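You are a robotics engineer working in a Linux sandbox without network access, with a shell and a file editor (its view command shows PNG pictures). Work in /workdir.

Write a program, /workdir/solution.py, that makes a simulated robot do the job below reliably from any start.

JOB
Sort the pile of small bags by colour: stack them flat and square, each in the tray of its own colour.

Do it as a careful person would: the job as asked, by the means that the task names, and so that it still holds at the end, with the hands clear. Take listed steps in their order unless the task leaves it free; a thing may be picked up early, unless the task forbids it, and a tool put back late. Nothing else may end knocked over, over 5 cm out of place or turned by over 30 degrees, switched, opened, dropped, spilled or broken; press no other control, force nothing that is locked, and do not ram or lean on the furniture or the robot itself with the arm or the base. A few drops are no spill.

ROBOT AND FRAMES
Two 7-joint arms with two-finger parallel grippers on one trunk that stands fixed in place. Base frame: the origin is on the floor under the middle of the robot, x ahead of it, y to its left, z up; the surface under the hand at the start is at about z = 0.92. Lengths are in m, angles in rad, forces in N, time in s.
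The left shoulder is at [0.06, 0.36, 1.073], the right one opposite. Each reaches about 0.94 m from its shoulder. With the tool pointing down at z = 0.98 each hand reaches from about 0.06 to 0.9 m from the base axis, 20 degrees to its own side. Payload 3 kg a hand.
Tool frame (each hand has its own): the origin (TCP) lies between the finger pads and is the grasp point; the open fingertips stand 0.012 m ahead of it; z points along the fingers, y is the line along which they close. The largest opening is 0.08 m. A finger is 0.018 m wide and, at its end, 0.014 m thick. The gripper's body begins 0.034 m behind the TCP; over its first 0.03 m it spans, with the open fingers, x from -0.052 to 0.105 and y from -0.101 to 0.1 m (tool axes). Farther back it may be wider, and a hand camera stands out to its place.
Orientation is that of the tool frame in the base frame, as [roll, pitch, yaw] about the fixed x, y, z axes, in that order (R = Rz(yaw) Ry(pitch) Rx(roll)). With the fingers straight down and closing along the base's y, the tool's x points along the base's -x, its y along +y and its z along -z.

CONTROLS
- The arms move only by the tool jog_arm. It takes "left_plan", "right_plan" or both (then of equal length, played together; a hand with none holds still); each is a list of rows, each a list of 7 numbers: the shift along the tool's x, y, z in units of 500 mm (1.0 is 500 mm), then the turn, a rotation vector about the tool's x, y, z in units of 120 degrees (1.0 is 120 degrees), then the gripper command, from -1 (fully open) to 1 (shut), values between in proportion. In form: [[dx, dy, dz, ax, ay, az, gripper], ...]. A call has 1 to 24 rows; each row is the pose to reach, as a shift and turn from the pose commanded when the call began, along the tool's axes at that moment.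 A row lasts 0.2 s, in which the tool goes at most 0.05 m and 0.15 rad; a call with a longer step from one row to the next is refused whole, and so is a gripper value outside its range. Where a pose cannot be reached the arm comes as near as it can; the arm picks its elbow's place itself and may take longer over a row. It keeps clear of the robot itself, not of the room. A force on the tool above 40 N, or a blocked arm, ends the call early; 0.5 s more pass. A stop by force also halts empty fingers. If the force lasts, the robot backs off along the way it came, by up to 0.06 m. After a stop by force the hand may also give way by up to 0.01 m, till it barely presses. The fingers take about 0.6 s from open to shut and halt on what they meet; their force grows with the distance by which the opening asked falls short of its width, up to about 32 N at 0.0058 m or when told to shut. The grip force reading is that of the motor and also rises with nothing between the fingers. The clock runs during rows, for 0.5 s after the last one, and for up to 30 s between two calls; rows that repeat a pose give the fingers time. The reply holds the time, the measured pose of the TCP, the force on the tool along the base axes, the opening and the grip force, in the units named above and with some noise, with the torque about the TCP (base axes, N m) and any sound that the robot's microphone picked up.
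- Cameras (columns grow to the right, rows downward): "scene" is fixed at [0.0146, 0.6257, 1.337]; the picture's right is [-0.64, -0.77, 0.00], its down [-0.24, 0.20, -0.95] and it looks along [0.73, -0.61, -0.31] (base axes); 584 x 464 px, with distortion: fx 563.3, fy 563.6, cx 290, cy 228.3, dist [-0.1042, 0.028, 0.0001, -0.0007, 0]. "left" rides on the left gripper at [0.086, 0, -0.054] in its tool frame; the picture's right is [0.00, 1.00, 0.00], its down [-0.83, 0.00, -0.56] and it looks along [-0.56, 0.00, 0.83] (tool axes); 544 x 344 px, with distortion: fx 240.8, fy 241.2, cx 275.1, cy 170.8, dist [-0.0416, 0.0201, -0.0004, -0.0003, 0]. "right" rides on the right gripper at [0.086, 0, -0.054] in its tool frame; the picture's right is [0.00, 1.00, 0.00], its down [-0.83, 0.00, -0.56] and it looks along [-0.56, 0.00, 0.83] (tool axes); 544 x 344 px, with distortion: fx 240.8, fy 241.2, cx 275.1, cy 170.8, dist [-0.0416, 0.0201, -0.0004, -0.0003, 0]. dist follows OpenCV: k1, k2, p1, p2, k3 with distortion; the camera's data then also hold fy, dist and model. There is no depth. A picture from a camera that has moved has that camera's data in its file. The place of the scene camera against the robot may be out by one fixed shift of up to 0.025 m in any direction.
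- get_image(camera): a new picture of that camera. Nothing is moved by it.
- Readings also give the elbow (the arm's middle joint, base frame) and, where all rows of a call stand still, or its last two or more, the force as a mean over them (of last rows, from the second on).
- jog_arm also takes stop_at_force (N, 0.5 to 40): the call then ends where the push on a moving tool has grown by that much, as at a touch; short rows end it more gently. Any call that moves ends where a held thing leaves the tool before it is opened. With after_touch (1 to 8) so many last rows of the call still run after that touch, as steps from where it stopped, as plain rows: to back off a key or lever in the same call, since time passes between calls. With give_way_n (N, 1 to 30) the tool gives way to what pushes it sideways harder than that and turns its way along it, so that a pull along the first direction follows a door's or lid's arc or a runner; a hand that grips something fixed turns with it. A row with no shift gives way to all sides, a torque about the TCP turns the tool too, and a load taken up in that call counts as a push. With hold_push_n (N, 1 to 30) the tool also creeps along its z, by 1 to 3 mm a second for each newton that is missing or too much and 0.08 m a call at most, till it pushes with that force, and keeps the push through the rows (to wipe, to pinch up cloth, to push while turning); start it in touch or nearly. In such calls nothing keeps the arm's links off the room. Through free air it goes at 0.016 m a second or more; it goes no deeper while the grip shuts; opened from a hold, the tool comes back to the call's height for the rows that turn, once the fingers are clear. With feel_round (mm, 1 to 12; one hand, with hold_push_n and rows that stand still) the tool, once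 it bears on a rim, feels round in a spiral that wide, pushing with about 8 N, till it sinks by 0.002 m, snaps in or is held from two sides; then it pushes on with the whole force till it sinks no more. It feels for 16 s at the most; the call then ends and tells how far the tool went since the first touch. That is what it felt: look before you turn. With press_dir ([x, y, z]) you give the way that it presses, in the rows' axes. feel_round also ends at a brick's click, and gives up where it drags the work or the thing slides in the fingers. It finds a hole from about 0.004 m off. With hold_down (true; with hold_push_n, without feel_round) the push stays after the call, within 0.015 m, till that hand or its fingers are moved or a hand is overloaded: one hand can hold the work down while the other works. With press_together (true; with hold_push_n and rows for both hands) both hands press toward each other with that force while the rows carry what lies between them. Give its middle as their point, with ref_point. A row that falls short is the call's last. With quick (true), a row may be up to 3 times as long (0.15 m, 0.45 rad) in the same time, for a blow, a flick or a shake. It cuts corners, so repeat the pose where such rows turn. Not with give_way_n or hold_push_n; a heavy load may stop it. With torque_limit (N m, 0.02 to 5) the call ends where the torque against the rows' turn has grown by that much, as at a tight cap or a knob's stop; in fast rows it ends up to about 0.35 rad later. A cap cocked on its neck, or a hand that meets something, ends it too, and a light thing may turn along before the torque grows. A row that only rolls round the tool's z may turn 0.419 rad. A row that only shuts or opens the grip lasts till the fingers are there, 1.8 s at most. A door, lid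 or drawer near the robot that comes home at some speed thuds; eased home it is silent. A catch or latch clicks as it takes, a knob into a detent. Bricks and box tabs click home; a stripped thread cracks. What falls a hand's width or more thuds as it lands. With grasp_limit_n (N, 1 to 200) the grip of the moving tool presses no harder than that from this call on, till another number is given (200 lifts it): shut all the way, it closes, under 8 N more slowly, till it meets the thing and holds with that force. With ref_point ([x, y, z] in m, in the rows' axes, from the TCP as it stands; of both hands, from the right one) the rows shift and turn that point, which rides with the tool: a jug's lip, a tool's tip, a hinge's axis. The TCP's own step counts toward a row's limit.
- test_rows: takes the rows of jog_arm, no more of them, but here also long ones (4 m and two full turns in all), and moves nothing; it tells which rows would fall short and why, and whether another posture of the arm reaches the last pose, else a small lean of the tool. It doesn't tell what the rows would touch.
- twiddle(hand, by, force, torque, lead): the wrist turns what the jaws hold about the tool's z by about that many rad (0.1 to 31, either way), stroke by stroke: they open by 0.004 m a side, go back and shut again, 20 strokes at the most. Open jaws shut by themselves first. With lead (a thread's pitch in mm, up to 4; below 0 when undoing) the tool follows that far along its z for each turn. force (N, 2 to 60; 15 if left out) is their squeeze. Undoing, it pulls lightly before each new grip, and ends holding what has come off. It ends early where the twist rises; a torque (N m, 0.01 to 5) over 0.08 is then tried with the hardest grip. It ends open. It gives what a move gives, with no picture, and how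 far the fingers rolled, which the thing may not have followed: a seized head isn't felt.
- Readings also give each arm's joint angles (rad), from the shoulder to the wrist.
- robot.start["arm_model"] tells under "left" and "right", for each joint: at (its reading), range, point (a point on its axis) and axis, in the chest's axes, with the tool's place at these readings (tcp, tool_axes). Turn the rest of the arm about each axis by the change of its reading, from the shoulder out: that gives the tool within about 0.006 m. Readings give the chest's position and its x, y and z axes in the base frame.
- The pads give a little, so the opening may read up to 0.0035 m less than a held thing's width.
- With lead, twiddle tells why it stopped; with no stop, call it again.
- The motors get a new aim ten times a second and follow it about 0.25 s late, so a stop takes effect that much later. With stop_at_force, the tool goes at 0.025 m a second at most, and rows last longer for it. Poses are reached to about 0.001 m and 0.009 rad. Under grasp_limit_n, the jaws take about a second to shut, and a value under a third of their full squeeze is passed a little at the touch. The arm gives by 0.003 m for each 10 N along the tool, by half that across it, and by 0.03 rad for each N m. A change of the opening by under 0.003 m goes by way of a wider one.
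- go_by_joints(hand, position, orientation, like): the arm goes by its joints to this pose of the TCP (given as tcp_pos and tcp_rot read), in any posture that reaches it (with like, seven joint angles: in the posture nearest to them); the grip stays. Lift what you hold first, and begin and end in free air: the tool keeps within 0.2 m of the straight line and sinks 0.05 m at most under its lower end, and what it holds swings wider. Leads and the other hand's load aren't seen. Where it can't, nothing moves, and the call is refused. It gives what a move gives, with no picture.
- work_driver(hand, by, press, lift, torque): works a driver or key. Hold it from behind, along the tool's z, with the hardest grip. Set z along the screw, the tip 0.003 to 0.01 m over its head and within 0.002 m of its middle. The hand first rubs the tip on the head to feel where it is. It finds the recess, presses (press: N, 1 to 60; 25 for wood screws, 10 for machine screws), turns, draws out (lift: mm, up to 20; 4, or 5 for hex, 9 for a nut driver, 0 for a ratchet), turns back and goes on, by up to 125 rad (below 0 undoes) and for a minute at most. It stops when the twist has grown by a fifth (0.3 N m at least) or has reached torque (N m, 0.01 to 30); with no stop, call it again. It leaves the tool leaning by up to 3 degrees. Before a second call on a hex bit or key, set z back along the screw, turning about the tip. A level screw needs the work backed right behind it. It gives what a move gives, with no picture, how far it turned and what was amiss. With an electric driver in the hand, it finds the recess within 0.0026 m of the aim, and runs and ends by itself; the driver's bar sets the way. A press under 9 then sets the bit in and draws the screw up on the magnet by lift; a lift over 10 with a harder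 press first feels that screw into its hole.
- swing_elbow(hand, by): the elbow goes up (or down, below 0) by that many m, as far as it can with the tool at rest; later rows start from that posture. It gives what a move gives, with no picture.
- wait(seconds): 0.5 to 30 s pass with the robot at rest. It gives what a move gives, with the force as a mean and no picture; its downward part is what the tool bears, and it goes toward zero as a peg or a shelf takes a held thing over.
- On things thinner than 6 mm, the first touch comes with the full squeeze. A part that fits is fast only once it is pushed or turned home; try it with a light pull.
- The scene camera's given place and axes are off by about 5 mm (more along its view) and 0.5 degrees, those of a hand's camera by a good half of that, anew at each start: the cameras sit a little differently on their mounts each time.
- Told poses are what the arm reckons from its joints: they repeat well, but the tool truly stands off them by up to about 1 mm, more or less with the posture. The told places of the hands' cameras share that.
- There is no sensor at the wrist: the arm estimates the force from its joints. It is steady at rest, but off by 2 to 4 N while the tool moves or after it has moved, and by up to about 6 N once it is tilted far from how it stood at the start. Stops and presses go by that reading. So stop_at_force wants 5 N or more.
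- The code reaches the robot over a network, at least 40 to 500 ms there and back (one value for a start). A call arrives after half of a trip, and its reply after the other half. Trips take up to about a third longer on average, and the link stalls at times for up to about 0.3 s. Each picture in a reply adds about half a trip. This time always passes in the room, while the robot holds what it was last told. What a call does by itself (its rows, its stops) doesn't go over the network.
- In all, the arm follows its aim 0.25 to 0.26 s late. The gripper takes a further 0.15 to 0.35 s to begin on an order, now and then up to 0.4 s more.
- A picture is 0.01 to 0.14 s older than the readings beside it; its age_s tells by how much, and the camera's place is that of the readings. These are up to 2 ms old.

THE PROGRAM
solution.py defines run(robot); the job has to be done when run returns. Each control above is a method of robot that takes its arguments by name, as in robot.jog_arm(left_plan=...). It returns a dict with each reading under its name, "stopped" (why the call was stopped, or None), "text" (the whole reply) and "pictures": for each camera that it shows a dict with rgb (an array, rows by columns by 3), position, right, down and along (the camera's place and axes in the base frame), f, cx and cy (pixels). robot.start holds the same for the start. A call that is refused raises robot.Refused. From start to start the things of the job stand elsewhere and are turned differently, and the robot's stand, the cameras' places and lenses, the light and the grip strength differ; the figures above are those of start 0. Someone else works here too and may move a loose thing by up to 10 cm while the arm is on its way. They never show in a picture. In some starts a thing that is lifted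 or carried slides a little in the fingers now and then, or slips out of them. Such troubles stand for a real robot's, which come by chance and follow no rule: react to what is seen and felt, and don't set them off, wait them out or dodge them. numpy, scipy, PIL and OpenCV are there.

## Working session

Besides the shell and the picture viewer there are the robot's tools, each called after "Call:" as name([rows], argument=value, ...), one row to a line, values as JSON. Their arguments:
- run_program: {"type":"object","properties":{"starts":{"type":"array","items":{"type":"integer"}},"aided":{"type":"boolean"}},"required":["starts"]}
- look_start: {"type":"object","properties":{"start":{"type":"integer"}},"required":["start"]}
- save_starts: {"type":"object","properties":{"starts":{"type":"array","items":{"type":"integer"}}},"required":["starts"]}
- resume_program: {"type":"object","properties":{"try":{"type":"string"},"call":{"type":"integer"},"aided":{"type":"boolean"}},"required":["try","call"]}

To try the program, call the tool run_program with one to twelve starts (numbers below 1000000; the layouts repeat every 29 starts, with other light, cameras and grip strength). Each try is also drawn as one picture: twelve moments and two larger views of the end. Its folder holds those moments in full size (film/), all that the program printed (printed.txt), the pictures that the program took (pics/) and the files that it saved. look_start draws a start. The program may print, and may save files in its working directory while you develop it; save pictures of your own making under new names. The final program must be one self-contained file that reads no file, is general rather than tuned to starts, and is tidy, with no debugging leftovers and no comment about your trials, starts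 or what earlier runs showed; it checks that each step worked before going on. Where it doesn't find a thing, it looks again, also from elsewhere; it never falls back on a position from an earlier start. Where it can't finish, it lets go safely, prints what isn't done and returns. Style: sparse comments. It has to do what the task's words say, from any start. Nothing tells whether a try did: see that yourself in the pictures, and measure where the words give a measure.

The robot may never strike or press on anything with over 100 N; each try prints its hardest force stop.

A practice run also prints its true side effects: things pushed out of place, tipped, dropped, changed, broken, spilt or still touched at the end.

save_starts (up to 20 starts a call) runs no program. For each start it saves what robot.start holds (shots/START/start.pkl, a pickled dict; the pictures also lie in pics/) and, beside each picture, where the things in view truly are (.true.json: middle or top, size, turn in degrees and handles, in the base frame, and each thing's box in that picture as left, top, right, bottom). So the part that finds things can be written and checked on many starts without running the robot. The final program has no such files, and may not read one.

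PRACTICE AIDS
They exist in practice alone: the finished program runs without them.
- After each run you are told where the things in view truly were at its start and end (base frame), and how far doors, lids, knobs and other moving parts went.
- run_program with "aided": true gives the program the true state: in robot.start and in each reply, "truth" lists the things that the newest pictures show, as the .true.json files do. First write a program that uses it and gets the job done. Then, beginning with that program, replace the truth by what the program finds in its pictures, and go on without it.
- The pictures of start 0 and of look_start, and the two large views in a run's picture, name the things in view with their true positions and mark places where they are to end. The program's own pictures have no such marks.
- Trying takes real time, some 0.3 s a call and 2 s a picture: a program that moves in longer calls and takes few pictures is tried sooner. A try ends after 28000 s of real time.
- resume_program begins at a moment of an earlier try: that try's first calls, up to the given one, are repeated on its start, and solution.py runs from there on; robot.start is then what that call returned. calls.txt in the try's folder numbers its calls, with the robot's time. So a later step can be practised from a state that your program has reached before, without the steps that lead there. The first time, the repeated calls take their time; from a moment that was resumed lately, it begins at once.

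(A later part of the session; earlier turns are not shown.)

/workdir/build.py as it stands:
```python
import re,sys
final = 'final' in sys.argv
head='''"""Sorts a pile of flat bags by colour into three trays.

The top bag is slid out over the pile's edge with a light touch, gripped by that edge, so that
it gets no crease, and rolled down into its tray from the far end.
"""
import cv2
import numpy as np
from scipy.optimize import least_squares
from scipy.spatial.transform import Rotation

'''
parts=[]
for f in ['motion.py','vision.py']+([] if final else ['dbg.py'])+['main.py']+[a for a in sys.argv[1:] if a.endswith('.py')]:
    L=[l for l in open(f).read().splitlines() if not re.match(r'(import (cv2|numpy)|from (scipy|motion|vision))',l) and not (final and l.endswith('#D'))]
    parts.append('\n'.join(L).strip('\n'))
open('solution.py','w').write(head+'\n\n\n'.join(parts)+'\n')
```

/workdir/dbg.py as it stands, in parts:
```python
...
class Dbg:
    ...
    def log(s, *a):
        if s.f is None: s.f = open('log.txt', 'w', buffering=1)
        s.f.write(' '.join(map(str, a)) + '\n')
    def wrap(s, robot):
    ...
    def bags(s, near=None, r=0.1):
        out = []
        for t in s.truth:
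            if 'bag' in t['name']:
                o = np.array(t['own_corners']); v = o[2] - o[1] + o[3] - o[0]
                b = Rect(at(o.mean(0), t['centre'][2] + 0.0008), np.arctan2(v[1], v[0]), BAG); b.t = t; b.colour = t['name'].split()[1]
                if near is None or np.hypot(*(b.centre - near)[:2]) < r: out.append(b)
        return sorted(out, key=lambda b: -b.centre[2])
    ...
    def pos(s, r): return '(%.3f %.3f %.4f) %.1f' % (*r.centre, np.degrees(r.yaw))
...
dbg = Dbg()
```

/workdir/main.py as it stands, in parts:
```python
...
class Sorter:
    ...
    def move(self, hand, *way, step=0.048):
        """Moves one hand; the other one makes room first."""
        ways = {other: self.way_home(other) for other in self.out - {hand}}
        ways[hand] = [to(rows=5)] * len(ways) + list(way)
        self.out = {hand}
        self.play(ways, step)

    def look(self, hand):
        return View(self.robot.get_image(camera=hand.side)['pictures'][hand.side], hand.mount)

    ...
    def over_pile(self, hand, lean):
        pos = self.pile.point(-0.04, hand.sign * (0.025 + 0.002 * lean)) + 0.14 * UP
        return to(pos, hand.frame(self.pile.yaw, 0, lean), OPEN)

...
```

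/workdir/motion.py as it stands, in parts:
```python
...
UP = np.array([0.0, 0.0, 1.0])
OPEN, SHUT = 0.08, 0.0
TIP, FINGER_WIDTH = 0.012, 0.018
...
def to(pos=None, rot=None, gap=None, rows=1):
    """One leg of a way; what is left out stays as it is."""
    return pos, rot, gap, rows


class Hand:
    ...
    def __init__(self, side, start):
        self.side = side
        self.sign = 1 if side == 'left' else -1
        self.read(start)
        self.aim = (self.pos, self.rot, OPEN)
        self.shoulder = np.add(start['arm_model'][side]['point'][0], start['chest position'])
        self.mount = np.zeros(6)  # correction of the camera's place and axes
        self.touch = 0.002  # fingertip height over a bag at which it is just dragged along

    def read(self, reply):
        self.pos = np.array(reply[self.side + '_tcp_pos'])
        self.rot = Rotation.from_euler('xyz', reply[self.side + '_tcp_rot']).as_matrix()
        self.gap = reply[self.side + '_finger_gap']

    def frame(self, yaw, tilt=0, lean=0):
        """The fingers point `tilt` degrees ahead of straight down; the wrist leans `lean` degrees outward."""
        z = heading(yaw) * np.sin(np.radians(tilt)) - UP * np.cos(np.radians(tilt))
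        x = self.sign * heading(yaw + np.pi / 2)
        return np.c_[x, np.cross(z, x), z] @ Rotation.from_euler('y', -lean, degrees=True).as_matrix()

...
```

Call:
run_program(starts=[1,14,27], aided=true)

```text
start 1: the program ran to its end; ended at 312 s after 164 calls; force stops 0; side effects: none; picture: runs/013_start1/film.png
truly, at the start (base frame, m): small blue bag middle [0.588, -0.08, 0.951], its own corners [[0.499, 0.018, 0.95], [0.464, -0.127, 0.95], [0.659, -0.174, 0.95], [0.693, -0.028, 0.95]], 100% lying open; small blue bag middle [0.589, -0.07, 0.957], its own corners [[0.502, 0.03, 0.957], [0.465, -0.116, 0.956], [0.659, -0.165, 0.956], [0.696, -0.02, 0.956]], 100% lying open; small blue bag middle [0.585, -0.082, 0.959], its own corners [[0.505, 0.023, 0.959], [0.458, -0.12, 0.958], [0.648, -0.182, 0.958], [0.695, -0.039, 0.958]], 100% lying open; small blue bag middle [0.588, -0.082, 0.967], its own corners [[0.506, 0.022, 0.967], [0.462, -0.121, 0.966], [0.653, -0.18, 0.966], [0.697, -0.036, 0.966]], 100% lying open; small red bag middle [0.588, -0.067, 0.953], its own corners [[0.494, 0.026, 0.952], [0.467, -0.121, 0.952], [0.664, -0.156, 0.952], [0.691, -0.009, 0.952]], 100% lying open; small red bag middle [0.592, -0.071, 0.961], its own corners [[0.504, 0.028, 0.961], [0.467, -0.117, 0.96], [0.661, -0.166, 0.96], [0.698, -0.021, 0.96]], 100% lying open; small red bag middle [0.591, -0.069, 0.965], its own corners [[0.504, 0.031, 0.964], [0.466, -0.114, 0.965], [0.66, -0.164, 0.964], [0.698, -0.019, 0.964]], 100% lying open; small red bag middle [0.586, -0.082, 0.971], its own corners [[0.506, 0.024, 0.971], [0.458, -0.118, 0.971], [0.648, -0.182, 0.97], [0.695, -0.039, 0.97]], 100% lying open; small green bag middle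 [0.585, -0.078, 0.955], its own corners [[0.49, 0.014, 0.954], [0.464, -0.133, 0.954], [0.661, -0.168, 0.954], [0.687, -0.02, 0.954]], 100% lying open; small green bag middle [0.588, -0.082, 0.963], its own corners [[0.492, 0.01, 0.963], [0.467, -0.138, 0.962], [0.664, -0.171, 0.962], [0.69, -0.023, 0.962]], 100% lying open; small green bag middle [0.593, -0.072, 0.969], its own corners [[0.512, 0.033, 0.969], [0.466, -0.11, 0.969], [0.656, -0.172, 0.968], [0.702, -0.029, 0.968]], 100% lying open; blue tray middle [0.827, -0.074, 0.928], turned -90.0 degrees; red tray middle [0.822, -0.272, 0.928], turned -89.0 degrees; green tray middle [0.827, 0.113, 0.928], turned -90.0 degrees; flask cup middle [0.7, -0.43, 1.152], turned -70.0 degrees; red memory card middle [0.564, 0.305, 0.944], turned -90.0 degrees
truly, at the end (base frame, m): small blue bag middle [0.509, -0.067, 0.944], its own corners [[0.422, 0.03, 0.921], [0.389, -0.116, 0.921], [0.579, -0.16, 0.951], [0.613, -0.014, 0.951]], 100% lying open; small blue bag middle [0.835, -0.074, 0.929], its own corners [[0.726, 0.001, 0.929], [0.726, -0.149, 0.929], [0.926, -0.149, 0.929], [0.926, 0.001, 0.929]], 100% lying open; small blue bag middle [0.825, -0.074, 0.927], its own corners [[0.715, 0.001, 0.927], [0.715, -0.149, 0.927], [0.915, -0.149, 0.927], [0.915, 0.001, 0.927]], 100% lying open; small red bag middle [0.506, -0.053, 0.946], its own corners [[0.415, 0.038, 0.921], [0.389, -0.109, 0.923], [0.582, -0.142, 0.953], [0.607, 0.005, 0.953]], 100% lying open; small red bag middle [0.82, -0.272, 0.929], its own corners [[0.708, -0.201, 0.934], [0.713, -0.35, 0.929], [0.913, -0.344, 0.929], [0.908, -0.194, 0.929]], 100% lying open; small red bag middle [0.82, -0.272, 0.927], its own corners [[0.709, -0.2,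 0.932], [0.713, -0.35, 0.927], [0.913, -0.344, 0.927], [0.909, -0.194, 0.927]], 100% lying open; small red bag middle [0.82, -0.272, 0.925], its own corners [[0.708, -0.202, 0.93], [0.713, -0.352, 0.925], [0.913, -0.343, 0.925], [0.907, -0.194, 0.925]], 100% lying open; small green bag middle [0.839, 0.113, 0.929], its own corners [[0.729, 0.187, 0.929], [0.73, 0.037, 0.929], [0.93, 0.038, 0.929], [0.929, 0.188, 0.929]], 100% lying open; small green bag middle [0.834, 0.114, 0.927], its own corners [[0.725, 0.189, 0.927], [0.725, 0.039, 0.927], [0.925, 0.038, 0.927], [0.925, 0.188, 0.927]], 100% lying open; small green bag middle [0.825, 0.112, 0.925], its own corners [[0.716, 0.188, 0.925], [0.715, 0.038, 0.925], [0.915, 0.037, 0.925], [0.916, 0.187, 0.925]], 100% lying open; blue tray middle [0.827, -0.074, 0.928], turned -90.0 degrees; red tray middle [0.822, -0.272, 0.928], turned -89.0 degrees; green tray middle [0.827, 0.113, 0.928], turned -90.0 degrees; flask cup middle [0.7, -0.43, 1.152], turned -70.0 degrees; grey lid middle [0.56, 0.395, 0.931], turned -90.0 degrees; vacuum flask middle [0.7, -0.43, 1.046], turned -70.0 degrees
Not done: the top bag would not slide off the others

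start 14: the program ran to its end; ended at 279 s after 146 calls; force stops 0; side effects: none; picture: runs/013_start14/film.png
truly, at the start (base frame, m): small blue bag middle [0.578, 0.276, 0.951], its own corners [[0.484, 0.369, 0.95], [0.457, 0.221, 0.95], [0.654, 0.186, 0.95], [0.681, 0.333, 0.95]], 100% lying open; small blue bag middle [0.579, 0.286, 0.957], its own corners [[0.486, 0.38, 0.957], [0.457, 0.233, 0.956], [0.653, 0.194, 0.956], [0.682, 0.342, 0.956]], 100% lying open; small blue bag middle [0.576, 0.273, 0.959], its own corners [[0.489, 0.374, 0.959], [0.451, 0.229, 0.958], [0.644, 0.177, 0.958], [0.683, 0.322, 0.958]], 100% lying open; small blue bag middle [0.579, 0.274, 0.967], its own corners [[0.49, 0.373, 0.967], [0.454, 0.228, 0.966], [0.648, 0.179, 0.966], [0.685, 0.325, 0.966]], 100% lying open; small red bag middle [0.578, 0.289, 0.953], its own corners [[0.478, 0.377, 0.952], [0.46, 0.228, 0.952], [0.659, 0.203, 0.952], [0.677, 0.352, 0.952]], 100% lying open; small red bag middle [0.581, 0.284, 0.961], its own corners [[0.489, 0.379, 0.961], [0.459, 0.232, 0.96], [0.656, 0.193, 0.96], [0.685, 0.34, 0.96]], 100% lying open; small red bag middle [0.581, 0.287, 0.965], its own corners [[0.489, 0.382, 0.964], [0.459, 0.235, 0.965], [0.655, 0.195, 0.964], [0.685, 0.342, 0.964]], 100% lying open; small red bag middle [0.576, 0.274, 0.971], its own corners [[0.491, 0.375, 0.971], [0.451, 0.231, 0.971], [0.643, 0.177, 0.97], [0.683, 0.322, 0.97]], 100% lying open; small green bag middle [0.575, 0.277, 0.955], its own corners [[0.476, 0.365, 0.954], [0.458, 0.216, 0.954], [0.656, 0.192, 0.954], [0.674, 0.341, 0.954]], 100% lying open; small green bag middle [0.578, 0.274, 0.963], its own corners [[0.478, 0.36, 0.963], [0.461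, 0.211, 0.962], [0.66, 0.189, 0.962], [0.677, 0.338, 0.962]], 100% lying open; small green bag middle [0.583, 0.283, 0.969], its own corners [[0.496, 0.384, 0.969], [0.458, 0.239, 0.969], [0.651, 0.188, 0.968], [0.69, 0.332, 0.968]], 100% lying open; blue tray middle [0.827, 0.126, 0.928], turned -90.0 degrees; red tray middle [0.838, -0.068, 0.928], turned -90.0 degrees; green tray middle [0.827, 0.313, 0.928], turned -90.0 degrees; flask cup middle [0.7, -0.23, 1.152], turned -70.0 degrees; vacuum flask middle [0.7, -0.23, 1.046], turned -70.0 degrees
truly, at the end (base frame, m): small blue bag middle [0.539, 0.282, 0.949], its own corners [[0.446, 0.376, 0.938], [0.419, 0.228, 0.938], [0.615, 0.192, 0.951], [0.642, 0.34, 0.951]], 100% lying open; small blue bag middle [0.832, 0.126, 0.929], its own corners [[0.722, 0.201, 0.929], [0.723, 0.051, 0.929], [0.923, 0.052, 0.929], [0.922, 0.202, 0.929]], 100% lying open; small blue bag middle [0.833, 0.125, 0.927], its own corners [[0.723, 0.2, 0.927], [0.724, 0.05, 0.927], [0.924, 0.051, 0.927], [0.923, 0.201, 0.927]], 100% lying open; small blue bag middle [0.833, 0.126, 0.925], its own corners [[0.724, 0.201, 0.925], [0.723, 0.051, 0.925], [0.923, 0.051, 0.925], [0.924, 0.201, 0.925]], 100% lying open; small red bag middle [0.539, 0.296, 0.951], its own corners [[0.441, 0.383, 0.938], [0.422, 0.235, 0.94], [0.619, 0.21, 0.953], [0.638, 0.359, 0.953]], 100% lying open; small red bag middle [0.837, -0.069, 0.929], its own corners [[0.727, 0.006, 0.929], [0.727, -0.144, 0.929], [0.927, -0.144, 0.929], [0.927, 0.006, 0.929]], 100% lying open; small red bag middle [0.847, -0.068, 0.927], its own corners [[0.737, 0.005, 0.927], [0.739, -0.145, 0.927], [0.939, -0.141, 0.927], [0.936, 0.009, 0.927]], 100% lying open; small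 green bag middle [0.519, 0.286, 0.952], its own corners [[0.421, 0.373, 0.936], [0.403, 0.224, 0.938], [0.599, 0.2, 0.955], [0.617, 0.349, 0.955]], 100% lying open; small green bag middle [0.831, 0.313, 0.927], its own corners [[0.721, 0.388, 0.927], [0.722, 0.238, 0.927], [0.922, 0.238, 0.927], [0.921, 0.388, 0.927]], 100% lying open; blue tray middle [0.827, 0.126, 0.928], turned -90.0 degrees; red tray middle [0.838, -0.068, 0.928], turned -90.0 degrees; green tray middle [0.827, 0.313, 0.928], turned -90.0 degrees; red memory card middle [0.564, 0.505, 0.944], turned -90.0 degrees; orange battery middle [0.614, 0.505, 0.952], turned -90.0 degrees; blue parts block middle [0.59, 0.505, 0.93], turned -90.0 degrees; flask cup middle [0.7, -0.23, 1.152], turned -70.0 degrees
Not done: the top bag would not slide off the others

start 27: the program ran to its end; ended at 289 s after 141 calls; force stops 0; side effects: none; picture: runs/013_start27/film.png
truly, at the start (base frame, m): small blue bag middle [0.52, 0.117, 0.951], its own corners [[0.465, 0.238, 0.95], [0.387, 0.11, 0.95], [0.558, 0.006, 0.95], [0.636, 0.134, 0.95]], 100% lying open; small blue bag middle [0.524, 0.126, 0.957], its own corners [[0.471, 0.248, 0.957], [0.391, 0.121, 0.956], [0.561, 0.015, 0.956], [0.64, 0.141, 0.956]], 100% lying open; small blue bag middle [0.516, 0.116, 0.959], its own corners [[0.472, 0.241, 0.959], [0.384, 0.119, 0.958], [0.546, 0.002, 0.958], [0.634, 0.123, 0.958]], 100% lying open; small blue bag middle [0.519, 0.116, 0.967], its own corners [[0.473, 0.24, 0.967], [0.387, 0.117, 0.966], [0.551, 0.002, 0.966], [0.637, 0.125, 0.966]], 100% lying open; small red bag middle [0.524, 0.13, 0.953], its own corners [[0.463, 0.247, 0.952], [0.392, 0.115, 0.952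], [0.569, 0.021, 0.952], [0.639, 0.153, 0.952]], 100% lying open; small red bag middle [0.526, 0.124, 0.961], its own corners [[0.473, 0.246, 0.961], [0.393, 0.119, 0.96], [0.562, 0.013, 0.96], [0.642, 0.14, 0.96]], 100% lying open; small red bag middle [0.526, 0.127, 0.965], its own corners [[0.474, 0.249, 0.964], [0.393, 0.122, 0.965], [0.562, 0.015, 0.964], [0.643, 0.141, 0.964]], 100% lying open; small red bag middle [0.517, 0.116, 0.971], its own corners [[0.473, 0.242, 0.971], [0.384, 0.121, 0.971], [0.545, 0.002, 0.97], [0.634, 0.123, 0.97]], 100% lying open; small green bag middle [0.517, 0.12, 0.955], its own corners [[0.456, 0.237, 0.954], [0.386, 0.104, 0.954], [0.563, 0.011, 0.954], [0.632, 0.144, 0.954]], 100% lying open; small green bag middle [0.519, 0.115, 0.963], its own corners [[0.456, 0.232, 0.963], [0.387, 0.099, 0.962], [0.564, 0.007, 0.962], [0.634, 0.14, 0.962]], 100% lying open; small green bag middle [0.527, 0.123, 0.969], its own corners [[0.482, 0.248, 0.969], [0.394, 0.127, 0.969], [0.556, 0.009, 0.968], [0.644, 0.13, 0.968]], 100% lying open; blue tray middle [0.777, 0.026, 0.928], turned -90.0 degrees; red tray middle [0.777, -0.161, 0.928], turned -90.0 degrees; green tray middle [0.777, 0.213, 0.928], turned -90.0 degrees; flask cup middle [0.65, -0.33, 1.152], turned -70.0 degrees; orange battery middle [0.564, 0.405, 0.952], turned -90.0 degrees
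truly, at the end (base frame, m): small blue bag middle [0.464, 0.146, 0.946], its own corners [[0.415, 0.266, 0.921], [0.335, 0.138, 0.921], [0.5, 0.035, 0.951], [0.579, 0.163, 0.951]], 100% lying open; small blue bag middle [0.786, 0.027, 0.929], its own corners [[0.677, 0.102, 0.929], [0.677, -0.048, 0.929], [0.877, -0.048, 0.929], [0.877, 0.102, 0.929]], 100% lying open; small blue bag middle [0.784, 0.027, 0.927], its own corners [[0.675, 0.102, 0.927], [0.675, -0.048, 0.927], [0.875, -0.047, 0.927], [0.875, 0.103, 0.927]], 100% lying open; small blue bag middle [0.784, 0.028, 0.925], its own corners [[0.674, 0.103, 0.925], [0.675, -0.047, 0.925], [0.875, -0.047, 0.925], [0.874, 0.103, 0.925]], 100% lying open; small red bag middle [0.468, 0.159, 0.947], its own corners [[0.412, 0.275, 0.921], [0.34, 0.144, 0.924], [0.51, 0.05, 0.953], [0.582, 0.182, 0.953]], 100% lying open; small red bag middle [0.775, -0.161, 0.929], its own corners [[0.665, -0.086, 0.929], [0.665, -0.236, 0.929], [0.865, -0.236, 0.929], [0.865, -0.086, 0.929]], 100% lying open; small green bag middle [0.425, 0.168, 0.946], its own corners [[0.366, 0.284, 0.921], [0.296, 0.151, 0.921], [0.468, 0.06, 0.96], [0.538, 0.192, 0.96]], 100% lying open; small green bag middle [0.776, 0.214, 0.927], its own corners [[0.666, 0.288, 0.927], [0.667, 0.138, 0.927], [0.867, 0.139, 0.927], [0.866, 0.289, 0.927]], 100% lying open; small green bag middle [0.785, 0.213, 0.925], its own corners [[0.675, 0.288, 0.925], [0.676, 0.138, 0.925], [0.876, 0.139, 0.925], [0.875, 0.289, 0.925]], 100% lying open; blue tray middle [0.777, 0.026, 0.928], turned -90.0 degrees; red tray middle [0.777, -0.161, 0.928], turned -90.0 degrees; green tray middle [0.777, 0.213, 0.928], turned -90.0 degrees; flask cup middle [0.65, -0.33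, 1.152], turned -70.0 degrees; red memory card middle [0.514, 0.405, 0.944], turned -90.0 degrees; grey lid middle [0.51, 0.495, 0.931], turned -90.0 degrees; orange battery middle [0.564, 0.405, 0.952], turned -90.0 degrees
Not done: an arm was stopped on its way
```

```bash
cd /workdir && cat runs/013_start1/log.txt | cut -c1-220
```

```text
   4 survey red s0.64 err [-4.7 -0.4 -0.0] -0.0 
   4 survey green s0.36 err [-16.8 -0.1 0.0] -0.3 
   4 survey blue s0.49 err [3.7 -2.8 0.0] -0.6 
   4 survey red s0.93 err [-0.3 -0.0 -0.3] 0.1 
   10 calibrate left [-0.4 -0.9 -1.   1.3 -1.8 -1. ] red s0.89 err [-0.4 -0.9 -2.1] -0.1 
   12 inspect green s0.83 err [-0.7 -1.0 -0.2] -0.4 free dz -1.6
   18 calibrate right [ 2.9 -0.5  3.6 -0.7  2.8  3.1] red s0.90 err [-0.6 0.4 -1.5] 0.1 
   20 inspect red s0.55 err [-0.1 0.2 -0.3] 0.5 free dz -2.1
   22 inspect red s0.75 err [-0.1 -0.1 -0.5] 0.8 free dz -1.8
   24 inspect blue s0.87 err [0.0 -0.6 -0.3] 0.3 free dz -1.5
   26 top red s0.99 err [-0.5 0.5 -1.4] 0.1 free dz 0.3
== red right t 29.5
   28 slide touch 2.0 len 26 share 0.41 s1.00 follower None over 12 ('true 10', [-11, -1, 0, 0, 0], '[-0.0 0.4 -1.3] 0.1', 'droop -1')
   30 slide touch 1.7 len 15 share 0.94 s1.00 follower None over 26 ('true 24', [-26, -1, 0, 0, 0], '[0.0 0.3 -1.3] 0.4', 'droop -1')
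   gap 0.002
   33 hover gap 0.0020 red s0.36 err [1.2 0.3 -0.5] 0.7 
   gap 0.002
   36 inspect red s0.75 err [-0.1 0.1 -0.8] 0.8 free dz -1.7
   36 stack s0.93 [-13.4 -0.3 -9.1] 0.6 TRUE r [-12.0 -0.5 -9.2] 1.7 top 0.937
   38 top green s0.92 err [-0.1 -0.2 -1.7] 0.2 free dz -0.4
   40 top green s0.98 err [-0.2 -1.4 -1.7] 0.1 free dz -0.5
== green left t 59.4
   42 slide touch 2.0 len 26 share 0.46 s1.00 follower None over 13 ('true 7', [-12, 0, 0, 0, 0], '[-0.2 -1.3 -1.9] -0.1', 'droop -2')
   44 slide touch 1.7 len 14 share 0.99 s0.99 follower None over 27 ('true 21', [-26, -1, 0, 0, 0], '[-0.6 -1.3 -2.1] -0.1', 'droop -1')
   gap 0.002
   47 hover gap 0.0020 green s0.37 err [0.5 -0.0 -0.3] -0.4 
   gap 0.002
   50 inspect green s0.75 err [-0.7 -1.3 -0.5] -0.4 free dz -1.6
   50 stack s0.97 [-13.1 0.0 -9.6] -0.0 TRUE g [-11.5 -0.5 -10.2] -0.3 top 0.927
   52 top blue s1.00 err [-1.0 -1.8 -1.5] -0.2 free dz 0.3
   54 top blue s0.90 err [-0.5 -0.7 -1.6] -0.3 free dz -0.1
== blue right t 87.0
   56 slide touch 1.9 len 27 share 0.92 s0.92 follower None over 25 ('true 21', [-25, 0, 0, -1, -1], '[-0.3 -0.7 -1.7] -0.2', 'droop -1')
   gap 0.002
   59 hover gap 0.0020 blue s0.15 err [-25.3 -16.9 -0.3] -13.0 
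   gap 0.002
   62 inspect blue s0.98 err [0.2 -0.2 -0.6] 0.1 free dz -1.1
   62 stack s1.00 [-3.6 -0.1 -9.7] 0.8 TRUE b [-3.5 -0.5 -10.2] 0.9 top 0.925
   64 top red s0.99 err [-0.3 0.0 -1.5] 0.1 free dz 0.2
== red right t 107.3
   66 slide touch 2.1 len 26 share 0.93 s1.00 follower None over 25 ('true 21', [-24, -1, 0, 0, 0], '[-0.4 0.1 -1.5] 0.1', 'droop -1')
   gap 0.002
   69 hover gap 0.0020 red s0.36 err [1.0 0.1 -0.8] 0.6 
   gap 0.002
   72 inspect red s0.92 err [-0.5 0.4 -1.1] 0.7 free dz -1.3
   72 stack s0.71 [-11.7 -0.5 -6.8] 0.1 TRUE r [-11.3 -0.1 -8.2] 0.9 top 0.934 | r [-11.8 -0.5 -10.2] 1.4 top 0.932
   74 top green s0.97 err [-0.1 0.0 -1.8] 0.2 free dz -1.0
   76 top green s0.96 err [-0.4 -0.9 -1.8] -0.2 free dz -1.3
== green left t 133.1
   78 slide touch 1.9 len 28 share 0.51 s0.99 follower None over 10 ('true 12', [-15, 0, 0, 0, 0], '[-0.3 -1.3 -2.1] -0.3', 'droop -1')
   80 slide touch 1.6 len 17 share 0.88 s0.83 follower None over 25 ('true 28', [-30, 0, 0, 0, 0], '[0.6 -1.4 -2.3] -0.2', 'droop -1')
   gap 0.002
   83 hover gap 0.0020 green s0.33 err [0.4 -0.8 -0.5] -0.5 
   gap 0.002
   86 inspect green s0.74 err [-0.5 -1.3 -0.8] -0.5 free dz -1.6
   86 stack s0.60 [-4.1 1.0 -7.3] 0.1 TRUE g [-2.0 0.5 -8.2] -0.3 top 0.927 | g [-11.5 -0.5 -10.2] -0.3 top 0.925
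   88 top red s0.93 err [-0.8 -0.4 -1.8] -0.2 free dz -0.8
   90 top red s1.00 err [-0.4 0.4 -1.5] -0.0 free dz 0.1
== red right t 160.5
   92 slide touch 2.3 len 28 share 0.90 s1.00 follower None over 21 ('true 21', [-26, 0, 0, 0, 0], '[0.3 0.4 -1.7] 0.1', 'droop -1')
   gap 0.002
   95 hover gap 0.0020 red s0.36 err [1.2 0.2 -1.1] 0.5 
   gap 0.002
   98 inspect red s0.95 err [-0.5 0.3 -1.4] 0.6 free dz -0.9
   98 stack s0.95 [-12.6 -0.3 -4.4] 0.4 TRUE r [-11.5 -0.0 -6.2] 0.9 top 0.934 | r [-11.0 0.2 -8.2] 0.7 top 0.932 | r [-11.8 -0.5 -10.2] 1.4 top 0.930
   100 top blue s0.62 err [-0.1 0.2 -1.5] 0.1 free dz 0.3
== blue right t 182.4
   102 slide touch 2.5 len 28 share 0.90 s0.53 follower None over 23 ('true 24', [-25, 0, 0, 0, 1], '[-0.1 0.2 -1.5] 0.2', 'droop -1')
   gap 0.002
   105 hover gap 0.0020 blue s0.11 err [-14.3 0.9 -0.6] 0.7 
   gap 0.002
   108 inspect blue s1.00 err [0.0 -0.0 -0.9] 0.1 free dz -0.9
   108 stack s0.75 [-13.5 -0.2 -7.2] 0.0 TRUE b [-12.0 -0.0 -8.2] 0.0 top 0.927 | b [-3.5 -0.5 -10.2] 0.9 top 0.925
   110 top blue s0.97 err [-0.7 0.2 -1.4] 0.1 free dz 0.3
== blue right t 202.5
   112 slide touch 2.7 len 28 share 0.66 s1.00 follower None over 16 ('true 17', [-19, 0, 0, 0], '[-0.0 -0.0 -1.3] 0.2', 'droop -0')
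   114 slide touch 2.4 len 14 share 0.53 s1.00 follower None over 23 ('true 24', [-26, 0, 0, 0], '[-0.3 -0.4 -1.4] 0.0', 'droop 0')
   gap 0.002
   117 hover gap 0.0020 blue s0.13 err [-24.1 -0.3 -0.9] -0.1 
   gap 0.002
   120 inspect blue s1.00 err [0.3 0.1 -1.1] 0.1 free dz -0.6
   120 stack s0.75 [-2.2 -0.3 -5.0] -0.0 TRUE b [-1.0 -0.0 -6.2] 0.0 top 0.929 | b [-12.0 -0.0 -8.2] 0.0 top 0.927 | b [-3.5 -0.5 -10.2] 0.9 top 0.925
   122 top green s1.00 err [0.5 -0.1 -1.6] 0.1 free dz -0.2
   124 top green s1.00 err [-0.2 -0.9 -1.8] -0.1 free dz -0.8
== green left t 231.4
   126 slide touch 1.8 len 25 share 0.70 s0.98 follower None over 19 ('true 19', [-17, 0, 0], '[-0.4 -1.0 -2.1] -0.0', 'droop -1')
   128 slide touch 1.5 len 14 share 0.83 s0.72 follower 21 over 31 ('true 19', [-29, -12, -12], '[0.2 -1.3 -2.3] -0.2', 'droop 1')
   130 slide touch 2.1 len 14 share 0.65 s0.68 follower 25 over 30 ('true 25', [-43, -19, -19], '[4.3 -0.9 -1.4] -0.2', 'droop 5')
   gap 0.002
   133 hover gap 0.0020 green s0.32 err [0.5 -0.6 -0.8] -0.4 
   gap 0.0018
   136 inspect green s0.90 err [-1.3 -1.2 -1.0] -0.3 free dz -1.0
   136 stack s0.66 [1.6 0.5 -5.1] 0.2 TRUE g [2.5 -0.5 -6.2] 0.3 top 0.929 | g [-2.0 0.5 -8.2] -0.3 top 0.927 | g [-11.5 -0.5 -10.2] -0.3 top 0.925
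   138 top red s0.97 err [-0.1 -1.1 -1.8] -0.1 free dz -1.2
   140 top red s0.97 err [0.3 0.5 -1.7] 0.2 free dz -0.3
== red right t 262.7
   142 slide touch 2.1 len 26 share 0.74 s0.64 follower 0 over 20 ('true 2', [-24, -24], '[5.1 0.2 0.3] -0.1', 'droop 11')
   144 slide touch 2.7 len 27 share 0.32 s0.49 follower 1 over 9 ('true 3', [-45, -43], '[17.3 0.4 4.3] -0.1', 'droop 29')
   146 slide touch 3.3 len 26 share 0.59 s0.47 follower 2 over 16 ('true 5', [-62, -60], '[19.5 0.5 5.4] -0.1', 'droop 29')
   148 slide touch 3.9 len 25 share 0.02 s0.47 follower 2 over 3 ('true 5', [-62, -60], '[19.0 0.8 5.4] 0.0', 'droop 29')
   150 slide touch 4.5 len 25 share -0.01 s0.48 follower 2 over 2 ('true 5', [-62, -60], '[19.4 0.4 5.4] 0.1', 'droop 29')
   152 slide touch 5.1 len 25 share 0.00 s0.47 follower 2 over 2 ('true 5', [-62, -60], '[19.3 0.2 5.5] -0.1', 'droop 29')
!! OFF 153 right [ 1.9 -3.3 -1.3] [-0.853, -0.131, 1.328, 2.049, 0.143, 1.129, -0.836]
   154 slide touch 5.7 len 25 share 0.02 s0.48 follower 2 over 2 ('true 5', [-62, -60], '[18.7 1.3 5.5] 0.1', 'droop 29')
   156 slide touch 6.3 len 25 share -0.03 s0.48 follower 2 over 1 ('true 5', [-62, -60], '[19.4 -0.2 5.5] 0.0', 'droop 29')
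   158 slide touch 6.9 len 26 share -0.00 s0.48 follower 2 over 1 ('true 5', [-62, -60], '[19.5 -0.1 5.5] -0.1', 'droop 29')
   160 slide touch 7.5 len 26 share 0.01 s0.48 follower 2 over 1 ('true 5', [-62, -60], '[19.4 0.3 5.6] 0.1', 'droop 29')
   162 slide touch 8.1 len 26 share 0.00 s0.47 follower 2 over 1 ('true 5', [-62, -60], '[19.2 0.6 5.6] -0.0', 'droop 29')
   164 slide touch 8.7 len 26 share 0.01 s0.48 follower 2 over 2 ('true 5', [-62, -60], '[19.1 1.0 5.6] 0.1', 'droop 29')
TROUBLE the top bag would not slide off the others
end 312.1
```

```bash
cd /workdir && for s in 14 27; do grep -E "==|slide|!!|calib|TROUBLE|stack" runs/013_start$s/log.txt | sed -E 's/TRUE (. \[[^]]*\] [-0-9.]* top [0-9.]*).*/TRUE \1/; s/follower/f/' | cut -c1-170 | head -48; done
```

```text
   10 calibrate left [ 3.5 -2.6  0.6  0.3 -5.6 -3.2] red s0.91 err [-0.9 -0.2 -2.4] 0.4 
   22 calibrate right [ 1.2 -0.2 -2.3  0.5  1.   0.8] red s0.88 err [-1.3 -0.1 -0.9] -0.1 
== red right t 32.8
   28 slide touch 2.0 len 25 share 0.58 s0.85 f None over 16 ('true 14', [-15, -1, 0, -1, -1], '[-0.8 0.9 -0.7] -0.5', 'droop -0')
   30 slide touch 1.7 len 14 share 0.40 s0.98 f None over 22 ('true 20', [-21, -1, 0, -1, -1], '[-0.4 0.2 -0.8] -0.2', 'droop 0')
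   36 stack s1.00 [1.6 -1.6 -9.8] -1.3 TRUE r [1.0 -1.7 -10.2] -1.0 top 0.925
== green left t 62.6
   42 slide touch 2.0 len 26 share 0.81 s0.98 f None over 22 ('true 16', [-22, 0, 0, 0, 0], '[-1.0 -0.5 -1.5] 0.1', 'droop -1')
   48 stack s0.76 [0.0 1.5 -9.6] -0.2 TRUE g [-2.0 1.0 -10.2] 0.0 top 0.925
== blue left t 81.6
   52 slide touch 1.7 len 26 share 0.85 s0.97 f None over 23 ('true 19', [-23, -1, 0, 0, 0], '[-1.1 -0.7 -1.3] 0.1', 'droop -1')
   58 stack s0.84 [-3.5 -0.1 -9.8] -0.1 TRUE b [-3.5 -0.0 -10.2] 0.0 top 0.925
== red right t 106.0
   64 slide touch 1.4 len 26 share 0.80 s0.97 f None over 22 ('true 19', [-22, -1, -1, 0, 0], '[-0.4 -0.0 -1.0] -0.4', 'droop -0')
   70 stack s0.90 [0.5 -0.2 -7.5] 0.7 TRUE r [-0.2 0.0 -8.2] 1.1 top 0.927
== green left t 132.0
   76 slide touch 1.4 len 28 share 0.94 s0.67 f None over 21 ('true 24', [-27, 0, 0, 0, 0], '[-0.2 -0.8 -1.3] 0.1', 'droop -0')
   82 stack s0.91 [-5.3 0.7 -7.2] 0.1 TRUE g [-5.5 -0.0 -8.2] 0.0 top 0.927
== red right t 156.5
   88 slide touch 1.1 len 25 share 0.87 s1.00 f None over 24 ('true 18', [-22, 0, 0, 0, 0], '[-0.9 0.4 -1.2] -0.1', 'droop -0')
   94 stack s0.75 [-13.0 -0.5 -5.2] -0.2 TRUE r [-11.0 -1.0 -6.2] 0.0 top 0.929
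== blue left t 184.8
   102 slide touch 1.6 len 28 share 0.91 s0.52 f None over 23 ('true 25', [-27, 0, 0, 0, 0], '[-0.2 0.2 -1.0] 0.1', 'droop 0')
   108 stack s0.99 [-3.8 -0.3 -7.6] 0.3 TRUE b [-3.5 -0.5 -8.2] 0.3 top 0.927
== blue left t 205.3
   112 slide touch 1.8 len 28 share -0.04 s1.00 f None over -3 ('true -1', [0, 0, 0, 0], '[-1.2 -0.6 -1.2] 0.2', 'droop -1')
   114 slide touch 0.8 len 28 share 0.90 s0.99 f None over 22 ('true 21', [-25, -3, -3, -3], '[-1.1 -0.8 -1.3] 0.3', 'droop -0')
   120 stack s0.99 [-4.3 0.7 -5.4] 0.2 TRUE b [-4.5 0.5 -6.2] 0.3 top 0.929
== green left t 228.3
   124 slide touch 1.0 len 25 share 1.02 s0.60 f 8 over 28 ('true 2', [-24, -23, -23], '[-2.3 -0.1 -1.4] -0.1', 'droop 3')
   126 slide touch 1.6 len 19 share 0.42 s0.66 f 8 over 16 ('true 7', [-41, -35, -35], '[6.2 -0.3 0.5] -0.1', 'droop 10')
   128 slide touch 2.2 len 19 share 0.43 s0.58 f 16 over 16 ('true 18', [-53, -36, -36], '[10.7 0.1 1.5] -0.1', 'droop 16')
   130 slide touch 2.8 len 14 share 0.00 s0.60 f 17 over 16 ('true 19', [-54, -36, -36], '[11.2 -0.1 1.4] -0.1', 'droop 16')
   132 slide touch 3.4 len 14 share -0.02 s0.57 f 17 over 16 ('true 19', [-54, -36, -36], '[11.5 0.0 1.3] -0.2', 'droop 16')
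   134 slide touch 4.0 len 14 share 0.01 s0.58 f 17 over 16 ('true 19', [-54, -36, -36], '[11.3 0.0 1.3] -0.2', 'droop 16')
   136 slide touch 4.6 len 14 share 0.02 s0.60 f 17 over 16 ('true 19', [-54, -36, -36], '[11.0 0.1 1.2] -0.2', 'droop 16')
   138 slide touch 5.2 len 14 share -0.04 s0.60 f 17 over 16 ('true 19', [-54, -36, -36], '[11.5 -0.1 1.1] -0.2', 'droop 16')
   140 slide touch 5.8 len 14 share 0.02 s0.61 f 17 over 16 ('true 19', [-54, -36, -36], '[11.2 -0.5 1.1] -0.1', 'droop 16')
   142 slide touch 6.4 len 14 share 0.02 s0.59 f 17 over 16 ('true 19', [-54, -36, -36], '[10.9 -0.0 1.0] -0.1', 'droop 16')
   144 slide touch 7.0 len 14 share -0.00 s0.60 f 17 over 16 ('true 19', [-54, -36, -36], '[10.9 -0.3 1.0] -0.2', 'droop 16')
   146 slide touch 7.6 len 14 share -0.00 s0.59 f 17 over 16 ('true 19', [-54, -36, -36], '[11.0 -0.1 0.9] -0.1', 'droop 16')
TROUBLE the top bag would not slide off the others
   10 calibrate left [-3.4 -0.6  3.2  0.9 -4.2 -2.3] red s0.91 err [-0.7 0.6 -1.3] 0.1 
   20 calibrate right [ 3.7  0.   1.4 -0.4  2.5  4.1] red s0.92 err [0.2 0.3 -2.2] -0.1 
== red right t 36.0
   30 slide touch 2.0 len 26 share 0.95 s1.00 f None over 26 ('true 24', [-25, 0, -1, 0, 0], '[0.6 0.2 -2.3] -0.2', 'droop -2')
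   36 stack s0.88 [-12.0 0.4 -9.0] 0.7 TRUE r [-10.5 0.0 -10.2] 1.1 top 0.925
== green left t 64.8
   42 slide touch 2.0 len 27 share 0.94 s1.00 f None over 25 ('true 20', [-26, -1, 0, 0, 0], '[-0.5 -0.0 -1.9] -0.1', 'droop -1')
   48 stack s1.00 [-1.6 0.7 -9.7] 0.5 TRUE g [-1.5 0.5 -10.2] 0.3 top 0.925
== blue left t 86.4
   52 slide touch 2.2 len 27 share 0.82 s0.98 f None over 22 ('true 18', [-22, 0, 0, 0, 0], '[-0.7 -0.3 -1.8] 0.1', 'droop -1')
   58 stack s1.00 [-2.4 2.0 -9.8] 0.2 TRUE b [-2.5 2.0 -10.2] 0.0 top 0.925
== red right t 114.9
   64 slide touch 2.2 len 26 share 0.91 s0.98 f None over 25 ('true 21', [-24, 0, 0, 0, 0], '[0.6 -0.4 -2.4] -0.1', 'droop -2')
   70 stack s1.00 [-12.0 -0.7 -6.8] 0.5 TRUE r [-11.5 0.0 -8.2] 0.6 top 0.928
== green left t 144.3
   76 slide touch 1.9 len 28 share 0.93 s0.96 f None over 21 ('true 23', [-26, 0, 0, 0, 0], '[-0.4 -0.1 -2.2] -0.2', 'droop -1')
   82 stack s0.74 [-3.7 1.2 -7.5] 0.2 TRUE g [-10.5 0.5 -8.2] 0.3 top 0.927
== red right t 170.5
   88 slide touch 2.4 len 25 share 0.63 s0.99 f None over 18 ('true 11', [-15, 0, 0, 0, 0], '[0.2 0.0 -2.5] -0.2', 'droop -2')
   90 slide touch 2.1 len 14 share 0.97 s0.99 f None over 31 ('true 21', [-29, -5, 0, 0, 0], '[0.1 0.0 -2.8] -0.1', 'droop -2')
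   96 stack s1.00 [-12.9 -0.1 -4.5] -0.1 TRUE r [-12.0 0.0 -6.2] 0.0 top 0.929
== blue left t 203.3
   102 slide touch 2.1 len 26 share 0.92 s0.54 f None over 25 ('true 28', [-24, 0, 0, 0, 0], '[-0.7 0.1 -2.1] 0.2', 'droop -1')
   108 stack s1.00 [-2.1 1.4 -7.5] 0.3 TRUE b [-2.0 1.5 -8.2] 0.3 top 0.927
== blue left t 225.0
   112 slide touch 2.3 len 28 share 0.81 s1.00 f None over 21 ('true 22', [-23, 0, 0, 0], '[0.1 -0.3 -1.6] -0.2', 'droop -1')
   114 slide touch 2.0 len 14 share 0.71 s0.99 f None over 31 ('true 32', [-33, 0, 0, 0], '[-0.2 0.2 -1.5] -0.1', 'droop 0')
   120 stack s0.79 [-0.3 1.4 -5.3] 0.0 TRUE b [-0.0 1.0 -6.2] 0.0 top 0.929
== green left t 250.3
   124 slide touch 1.7 len 26 share 0.93 s0.96 f 6 over 25 ('true 3', [-24, -23, -23], '[-0.1 0.2 -2.4] -0.1', 'droop 1')
   126 slide touch 2.3 len 21 share 0.62 s0.65 f 6 over 19 ('true 4', [-45, -42, -42], '[7.2 0.4 -0.4] -0.2', 'droop 10')
   128 slide touch 2.9 len 21 share 0.29 s0.46 f 9 over 12 ('true 9', [-62, -55, -54], '[18.3 -0.1 2.6] -0.3', 'droop 25')
   130 slide touch 3.5 len 18 share 0.61 s0.39 f 19 over 20 ('true -22', [-58, -79, -57], '[2.2 -12.9 4.6] 0.1', 'droop 28')
== green left t 271.1
   136 slide touch 3.5 len 25 share 0.21 s0.47 f None over 7 ('true -28', [0, -6, 0], '[-13.6 -12.9 4.8] 0.2', 'droop 28')
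   138 slide touch 3.2 len 20 share 0.07 s0.50 f None over 9 ('true -29', [0, -8, 0], '[-14.9 -12.7 4.8] 0.1', 'droop 28')
   140 slide touch 2.2 len 18 share 0.84 s0.40 f None over 24 ('true -43', [-4, -4, -25], '[-26.6 -11.8 5.9] -1.3', 'droop 30')
!! OFF 141 left [-9.8 11.8 19.8] [-2.073, 1.038, 2.323, 3.032, -1.056, 0.738, -0.935]
TROUBLE an arm was stopped on its way
```

```bash
cd /workdir && python3 - <<'E'
s=open('motion.py').read()
s=s.replace("        self.shoulder = np.add(","        start.setdefault('arm_model', {side: {'point': [[0.06, 0.36 * sg, 0]]} for side, sg in (('left', 1), ('right', -1))})  #D\n        self.shoulder = np.add(")
open('motion.py','w').write(s)
E
cat > e9.py <<'E'
def run(robot):
    robot = dbg.wrap(robot)
    J = Sorter(robot)
    hand = min(J.hands, key=lambda h: h.pos[2]); J.out = {hand}
    J.look(hand)
    B0 = [b for b in dbg.bags() if b.centre[0] < 0.68 and b.centre[2] > 0.945]
    bag = B0[0]; J.pile = bag; u = bag.along
    def report(tag):
        J.look(hand)
        B = dbg.bags(bag.centre, 0.12); out = []
        for o in B0[:3]:
            b = min([b for b in B if b.colour == o.colour], key=lambda b: abs(b.centre[2] - o.centre[2]))
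            d = (np.array(b.t['own_corners']) - o.t['own_corners']) @ u * 1e3
            out.append('%s near %.0f far %.0f yaw %.1f top %.3f' % (b.colour[0], d[:2].mean(), d[2:].mean(), np.degrees(b.yaw - o.yaw), b.t['top_z']))
        dbg.log(tag, 'gap %.3f' % hand.gap, ' | '.join(out))
    def cycle(g, depth, way, ang=12):
        tcp = bag.centre + (TIP - depth) * UP
        pivot = bag.centre - depth * UP + way * (g / 2 + 0.014) * u
        R0 = hand.frame(bag.yaw); R1 = hand.frame(bag.yaw, -way * ang)
        tilted = pivot + R1 @ R0.T @ (tcp - pivot)
        J.move(hand, to(tcp + 0.02 * UP, R0, OPEN), to(tcp + 0.004 * UP), to(tcp, rows=2), to(gap=g), to())
        report('closed g %.3f depth %.4f' % (g, depth))
        J.move(hand, to(tilted, R1, rows=3), to())
        report('  tilted')
        J.move(hand, to(tilted + 0.03 * UP, rows=2), to(tcp + 0.04 * UP, R0, OPEN))
        report('  lifted')
    cycle(0.06, 0.003, 1)
    cycle(0.05, 0.003, 1)
    cycle(0.05, 0.0015, -1)
    cycle(0.04, 0.003, -1)
    cycle(0.03, 0.003, 1)
    J.move(hand, J.over_pile(hand, 0)); report('end')
E
python3 build.py e9.py; sed -n 118,124p runs/013_start27/calls.txt
```

```text
118 247.8 s jog_arm
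119 248.1 s get_image
120 250.3 s jog_arm
121 250.5 s get_image
122 255.1 s jog_arm
123 255.3 s get_image
124 259.2 s jog_arm
```

Call:
resume_program(try="013_start27", call=121, aided=true)

```text
start 27: the program ran to its end; ended at 295 s after 33 calls; force stops 0; side effects: none; picture: runs/014_start27/film.png
truly, at the start (base frame, m): small blue bag middle [0.52, 0.117, 0.951], its own corners [[0.465, 0.238, 0.95], [0.387, 0.11, 0.95], [0.558, 0.006, 0.95], [0.636, 0.134, 0.95]], 100% lying open; small blue bag middle [0.524, 0.126, 0.957], its own corners [[0.471, 0.248, 0.957], [0.391, 0.121, 0.956], [0.561, 0.015, 0.956], [0.64, 0.141, 0.956]], 100% lying open; small blue bag middle [0.516, 0.116, 0.959], its own corners [[0.472, 0.241, 0.959], [0.384, 0.119, 0.958], [0.546, 0.002, 0.958], [0.634, 0.123, 0.958]], 100% lying open; small blue bag middle [0.519, 0.116, 0.967], its own corners [[0.473, 0.24, 0.967], [0.387, 0.117, 0.966], [0.551, 0.002, 0.966], [0.637, 0.125, 0.966]], 100% lying open; small red bag middle [0.524, 0.13, 0.953], its own corners [[0.463, 0.247, 0.952], [0.392, 0.115, 0.952], [0.569, 0.021, 0.952], [0.639, 0.153, 0.952]], 100% lying open; small red bag middle [0.526, 0.124, 0.961], its own corners [[0.473, 0.246, 0.961], [0.393, 0.119, 0.96], [0.562, 0.013, 0.96], [0.642, 0.14, 0.96]], 100% lying open; small red bag middle [0.526, 0.127, 0.965], its own corners [[0.474, 0.249, 0.964], [0.393, 0.122, 0.965], [0.562, 0.015, 0.964], [0.643, 0.141, 0.964]], 100% lying open; small red bag middle [0.517, 0.116, 0.971], its own corners [[0.473, 0.242, 0.971], [0.384, 0.121, 0.971], [0.545, 0.002, 0.97], [0.634, 0.123, 0.97]], 100% lying open; small green bag middle [0.517, 0.12, 0.955], its own corners [[0.456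, 0.237, 0.954], [0.386, 0.104, 0.954], [0.563, 0.011, 0.954], [0.632, 0.144, 0.954]], 100% lying open; small green bag middle [0.519, 0.115, 0.963], its own corners [[0.456, 0.232, 0.963], [0.387, 0.099, 0.962], [0.564, 0.007, 0.962], [0.634, 0.14, 0.962]], 100% lying open; small green bag middle [0.527, 0.123, 0.969], its own corners [[0.482, 0.248, 0.969], [0.394, 0.127, 0.969], [0.556, 0.009, 0.968], [0.644, 0.13, 0.968]], 100% lying open; blue tray middle [0.777, 0.026, 0.928], turned -90.0 degrees; red tray middle [0.777, -0.161, 0.928], turned -90.0 degrees; green tray middle [0.777, 0.213, 0.928], turned -90.0 degrees; flask cup middle [0.65, -0.33, 1.152], turned -70.0 degrees; orange battery middle [0.564, 0.405, 0.952], turned -90.0 degrees
truly, at the end (base frame, m): small blue bag middle [0.52, 0.118, 0.951], its own corners [[0.465, 0.239, 0.95], [0.387, 0.11, 0.949], [0.558, 0.007, 0.951], [0.636, 0.135, 0.951]], 100% lying open; small blue bag middle [0.786, 0.027, 0.929], its own corners [[0.677, 0.102, 0.929], [0.677, -0.048, 0.929], [0.877, -0.048, 0.929], [0.877, 0.102, 0.929]], 100% lying open; small blue bag middle [0.784, 0.027, 0.927], its own corners [[0.675, 0.102, 0.927], [0.675, -0.048, 0.927], [0.875, -0.047, 0.927], [0.875, 0.103, 0.927]], 100% lying open; small blue bag middle [0.784, 0.028, 0.925], its own corners [[0.674, 0.103, 0.925], [0.675, -0.047, 0.925], [0.875, -0.047, 0.925], [0.874, 0.103, 0.925]], 100% lying open; small red bag middle [0.524, 0.13, 0.953], its own corners [[0.463, 0.248, 0.951], [0.392, 0.115, 0.952], [0.569, 0.021, 0.953], [0.639, 0.154, 0.953]], 100% lying open; small red bag middle [0.775, -0.161, 0.929], its own corners [[0.665, -0.086, 0.929], [0.665, -0.236, 0.929], [0.865, -0.236, 0.929], [0.865, -0.086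, 0.929]], 100% lying open; small green bag middle [0.479, 0.142, 0.954], its own corners [[0.425, 0.263, 0.949], [0.347, 0.134, 0.948], [0.518, 0.032, 0.955], [0.595, 0.159, 0.955]], 100% lying open; small green bag middle [0.776, 0.214, 0.927], its own corners [[0.666, 0.288, 0.927], [0.667, 0.138, 0.927], [0.867, 0.139, 0.927], [0.866, 0.289, 0.927]], 100% lying open; small green bag middle [0.785, 0.213, 0.925], its own corners [[0.675, 0.288, 0.925], [0.676, 0.138, 0.925], [0.876, 0.139, 0.925], [0.875, 0.289, 0.925]], 100% lying open; blue tray middle [0.777, 0.026, 0.928], turned -90.0 degrees; red tray middle [0.777, -0.161, 0.928], turned -90.0 degrees; green tray middle [0.777, 0.213, 0.928], turned -90.0 degrees; flat brown box middle [0.514, 0.126, 0.935], turned -122.0 degrees; flask cup middle [0.65, -0.33, 1.152], turned -70.0 degrees; red memory card middle [0.514, 0.405, 0.944], turned -90.0 degrees; orange battery middle [0.564, 0.405, 0.952], turned -90.0 degrees
```

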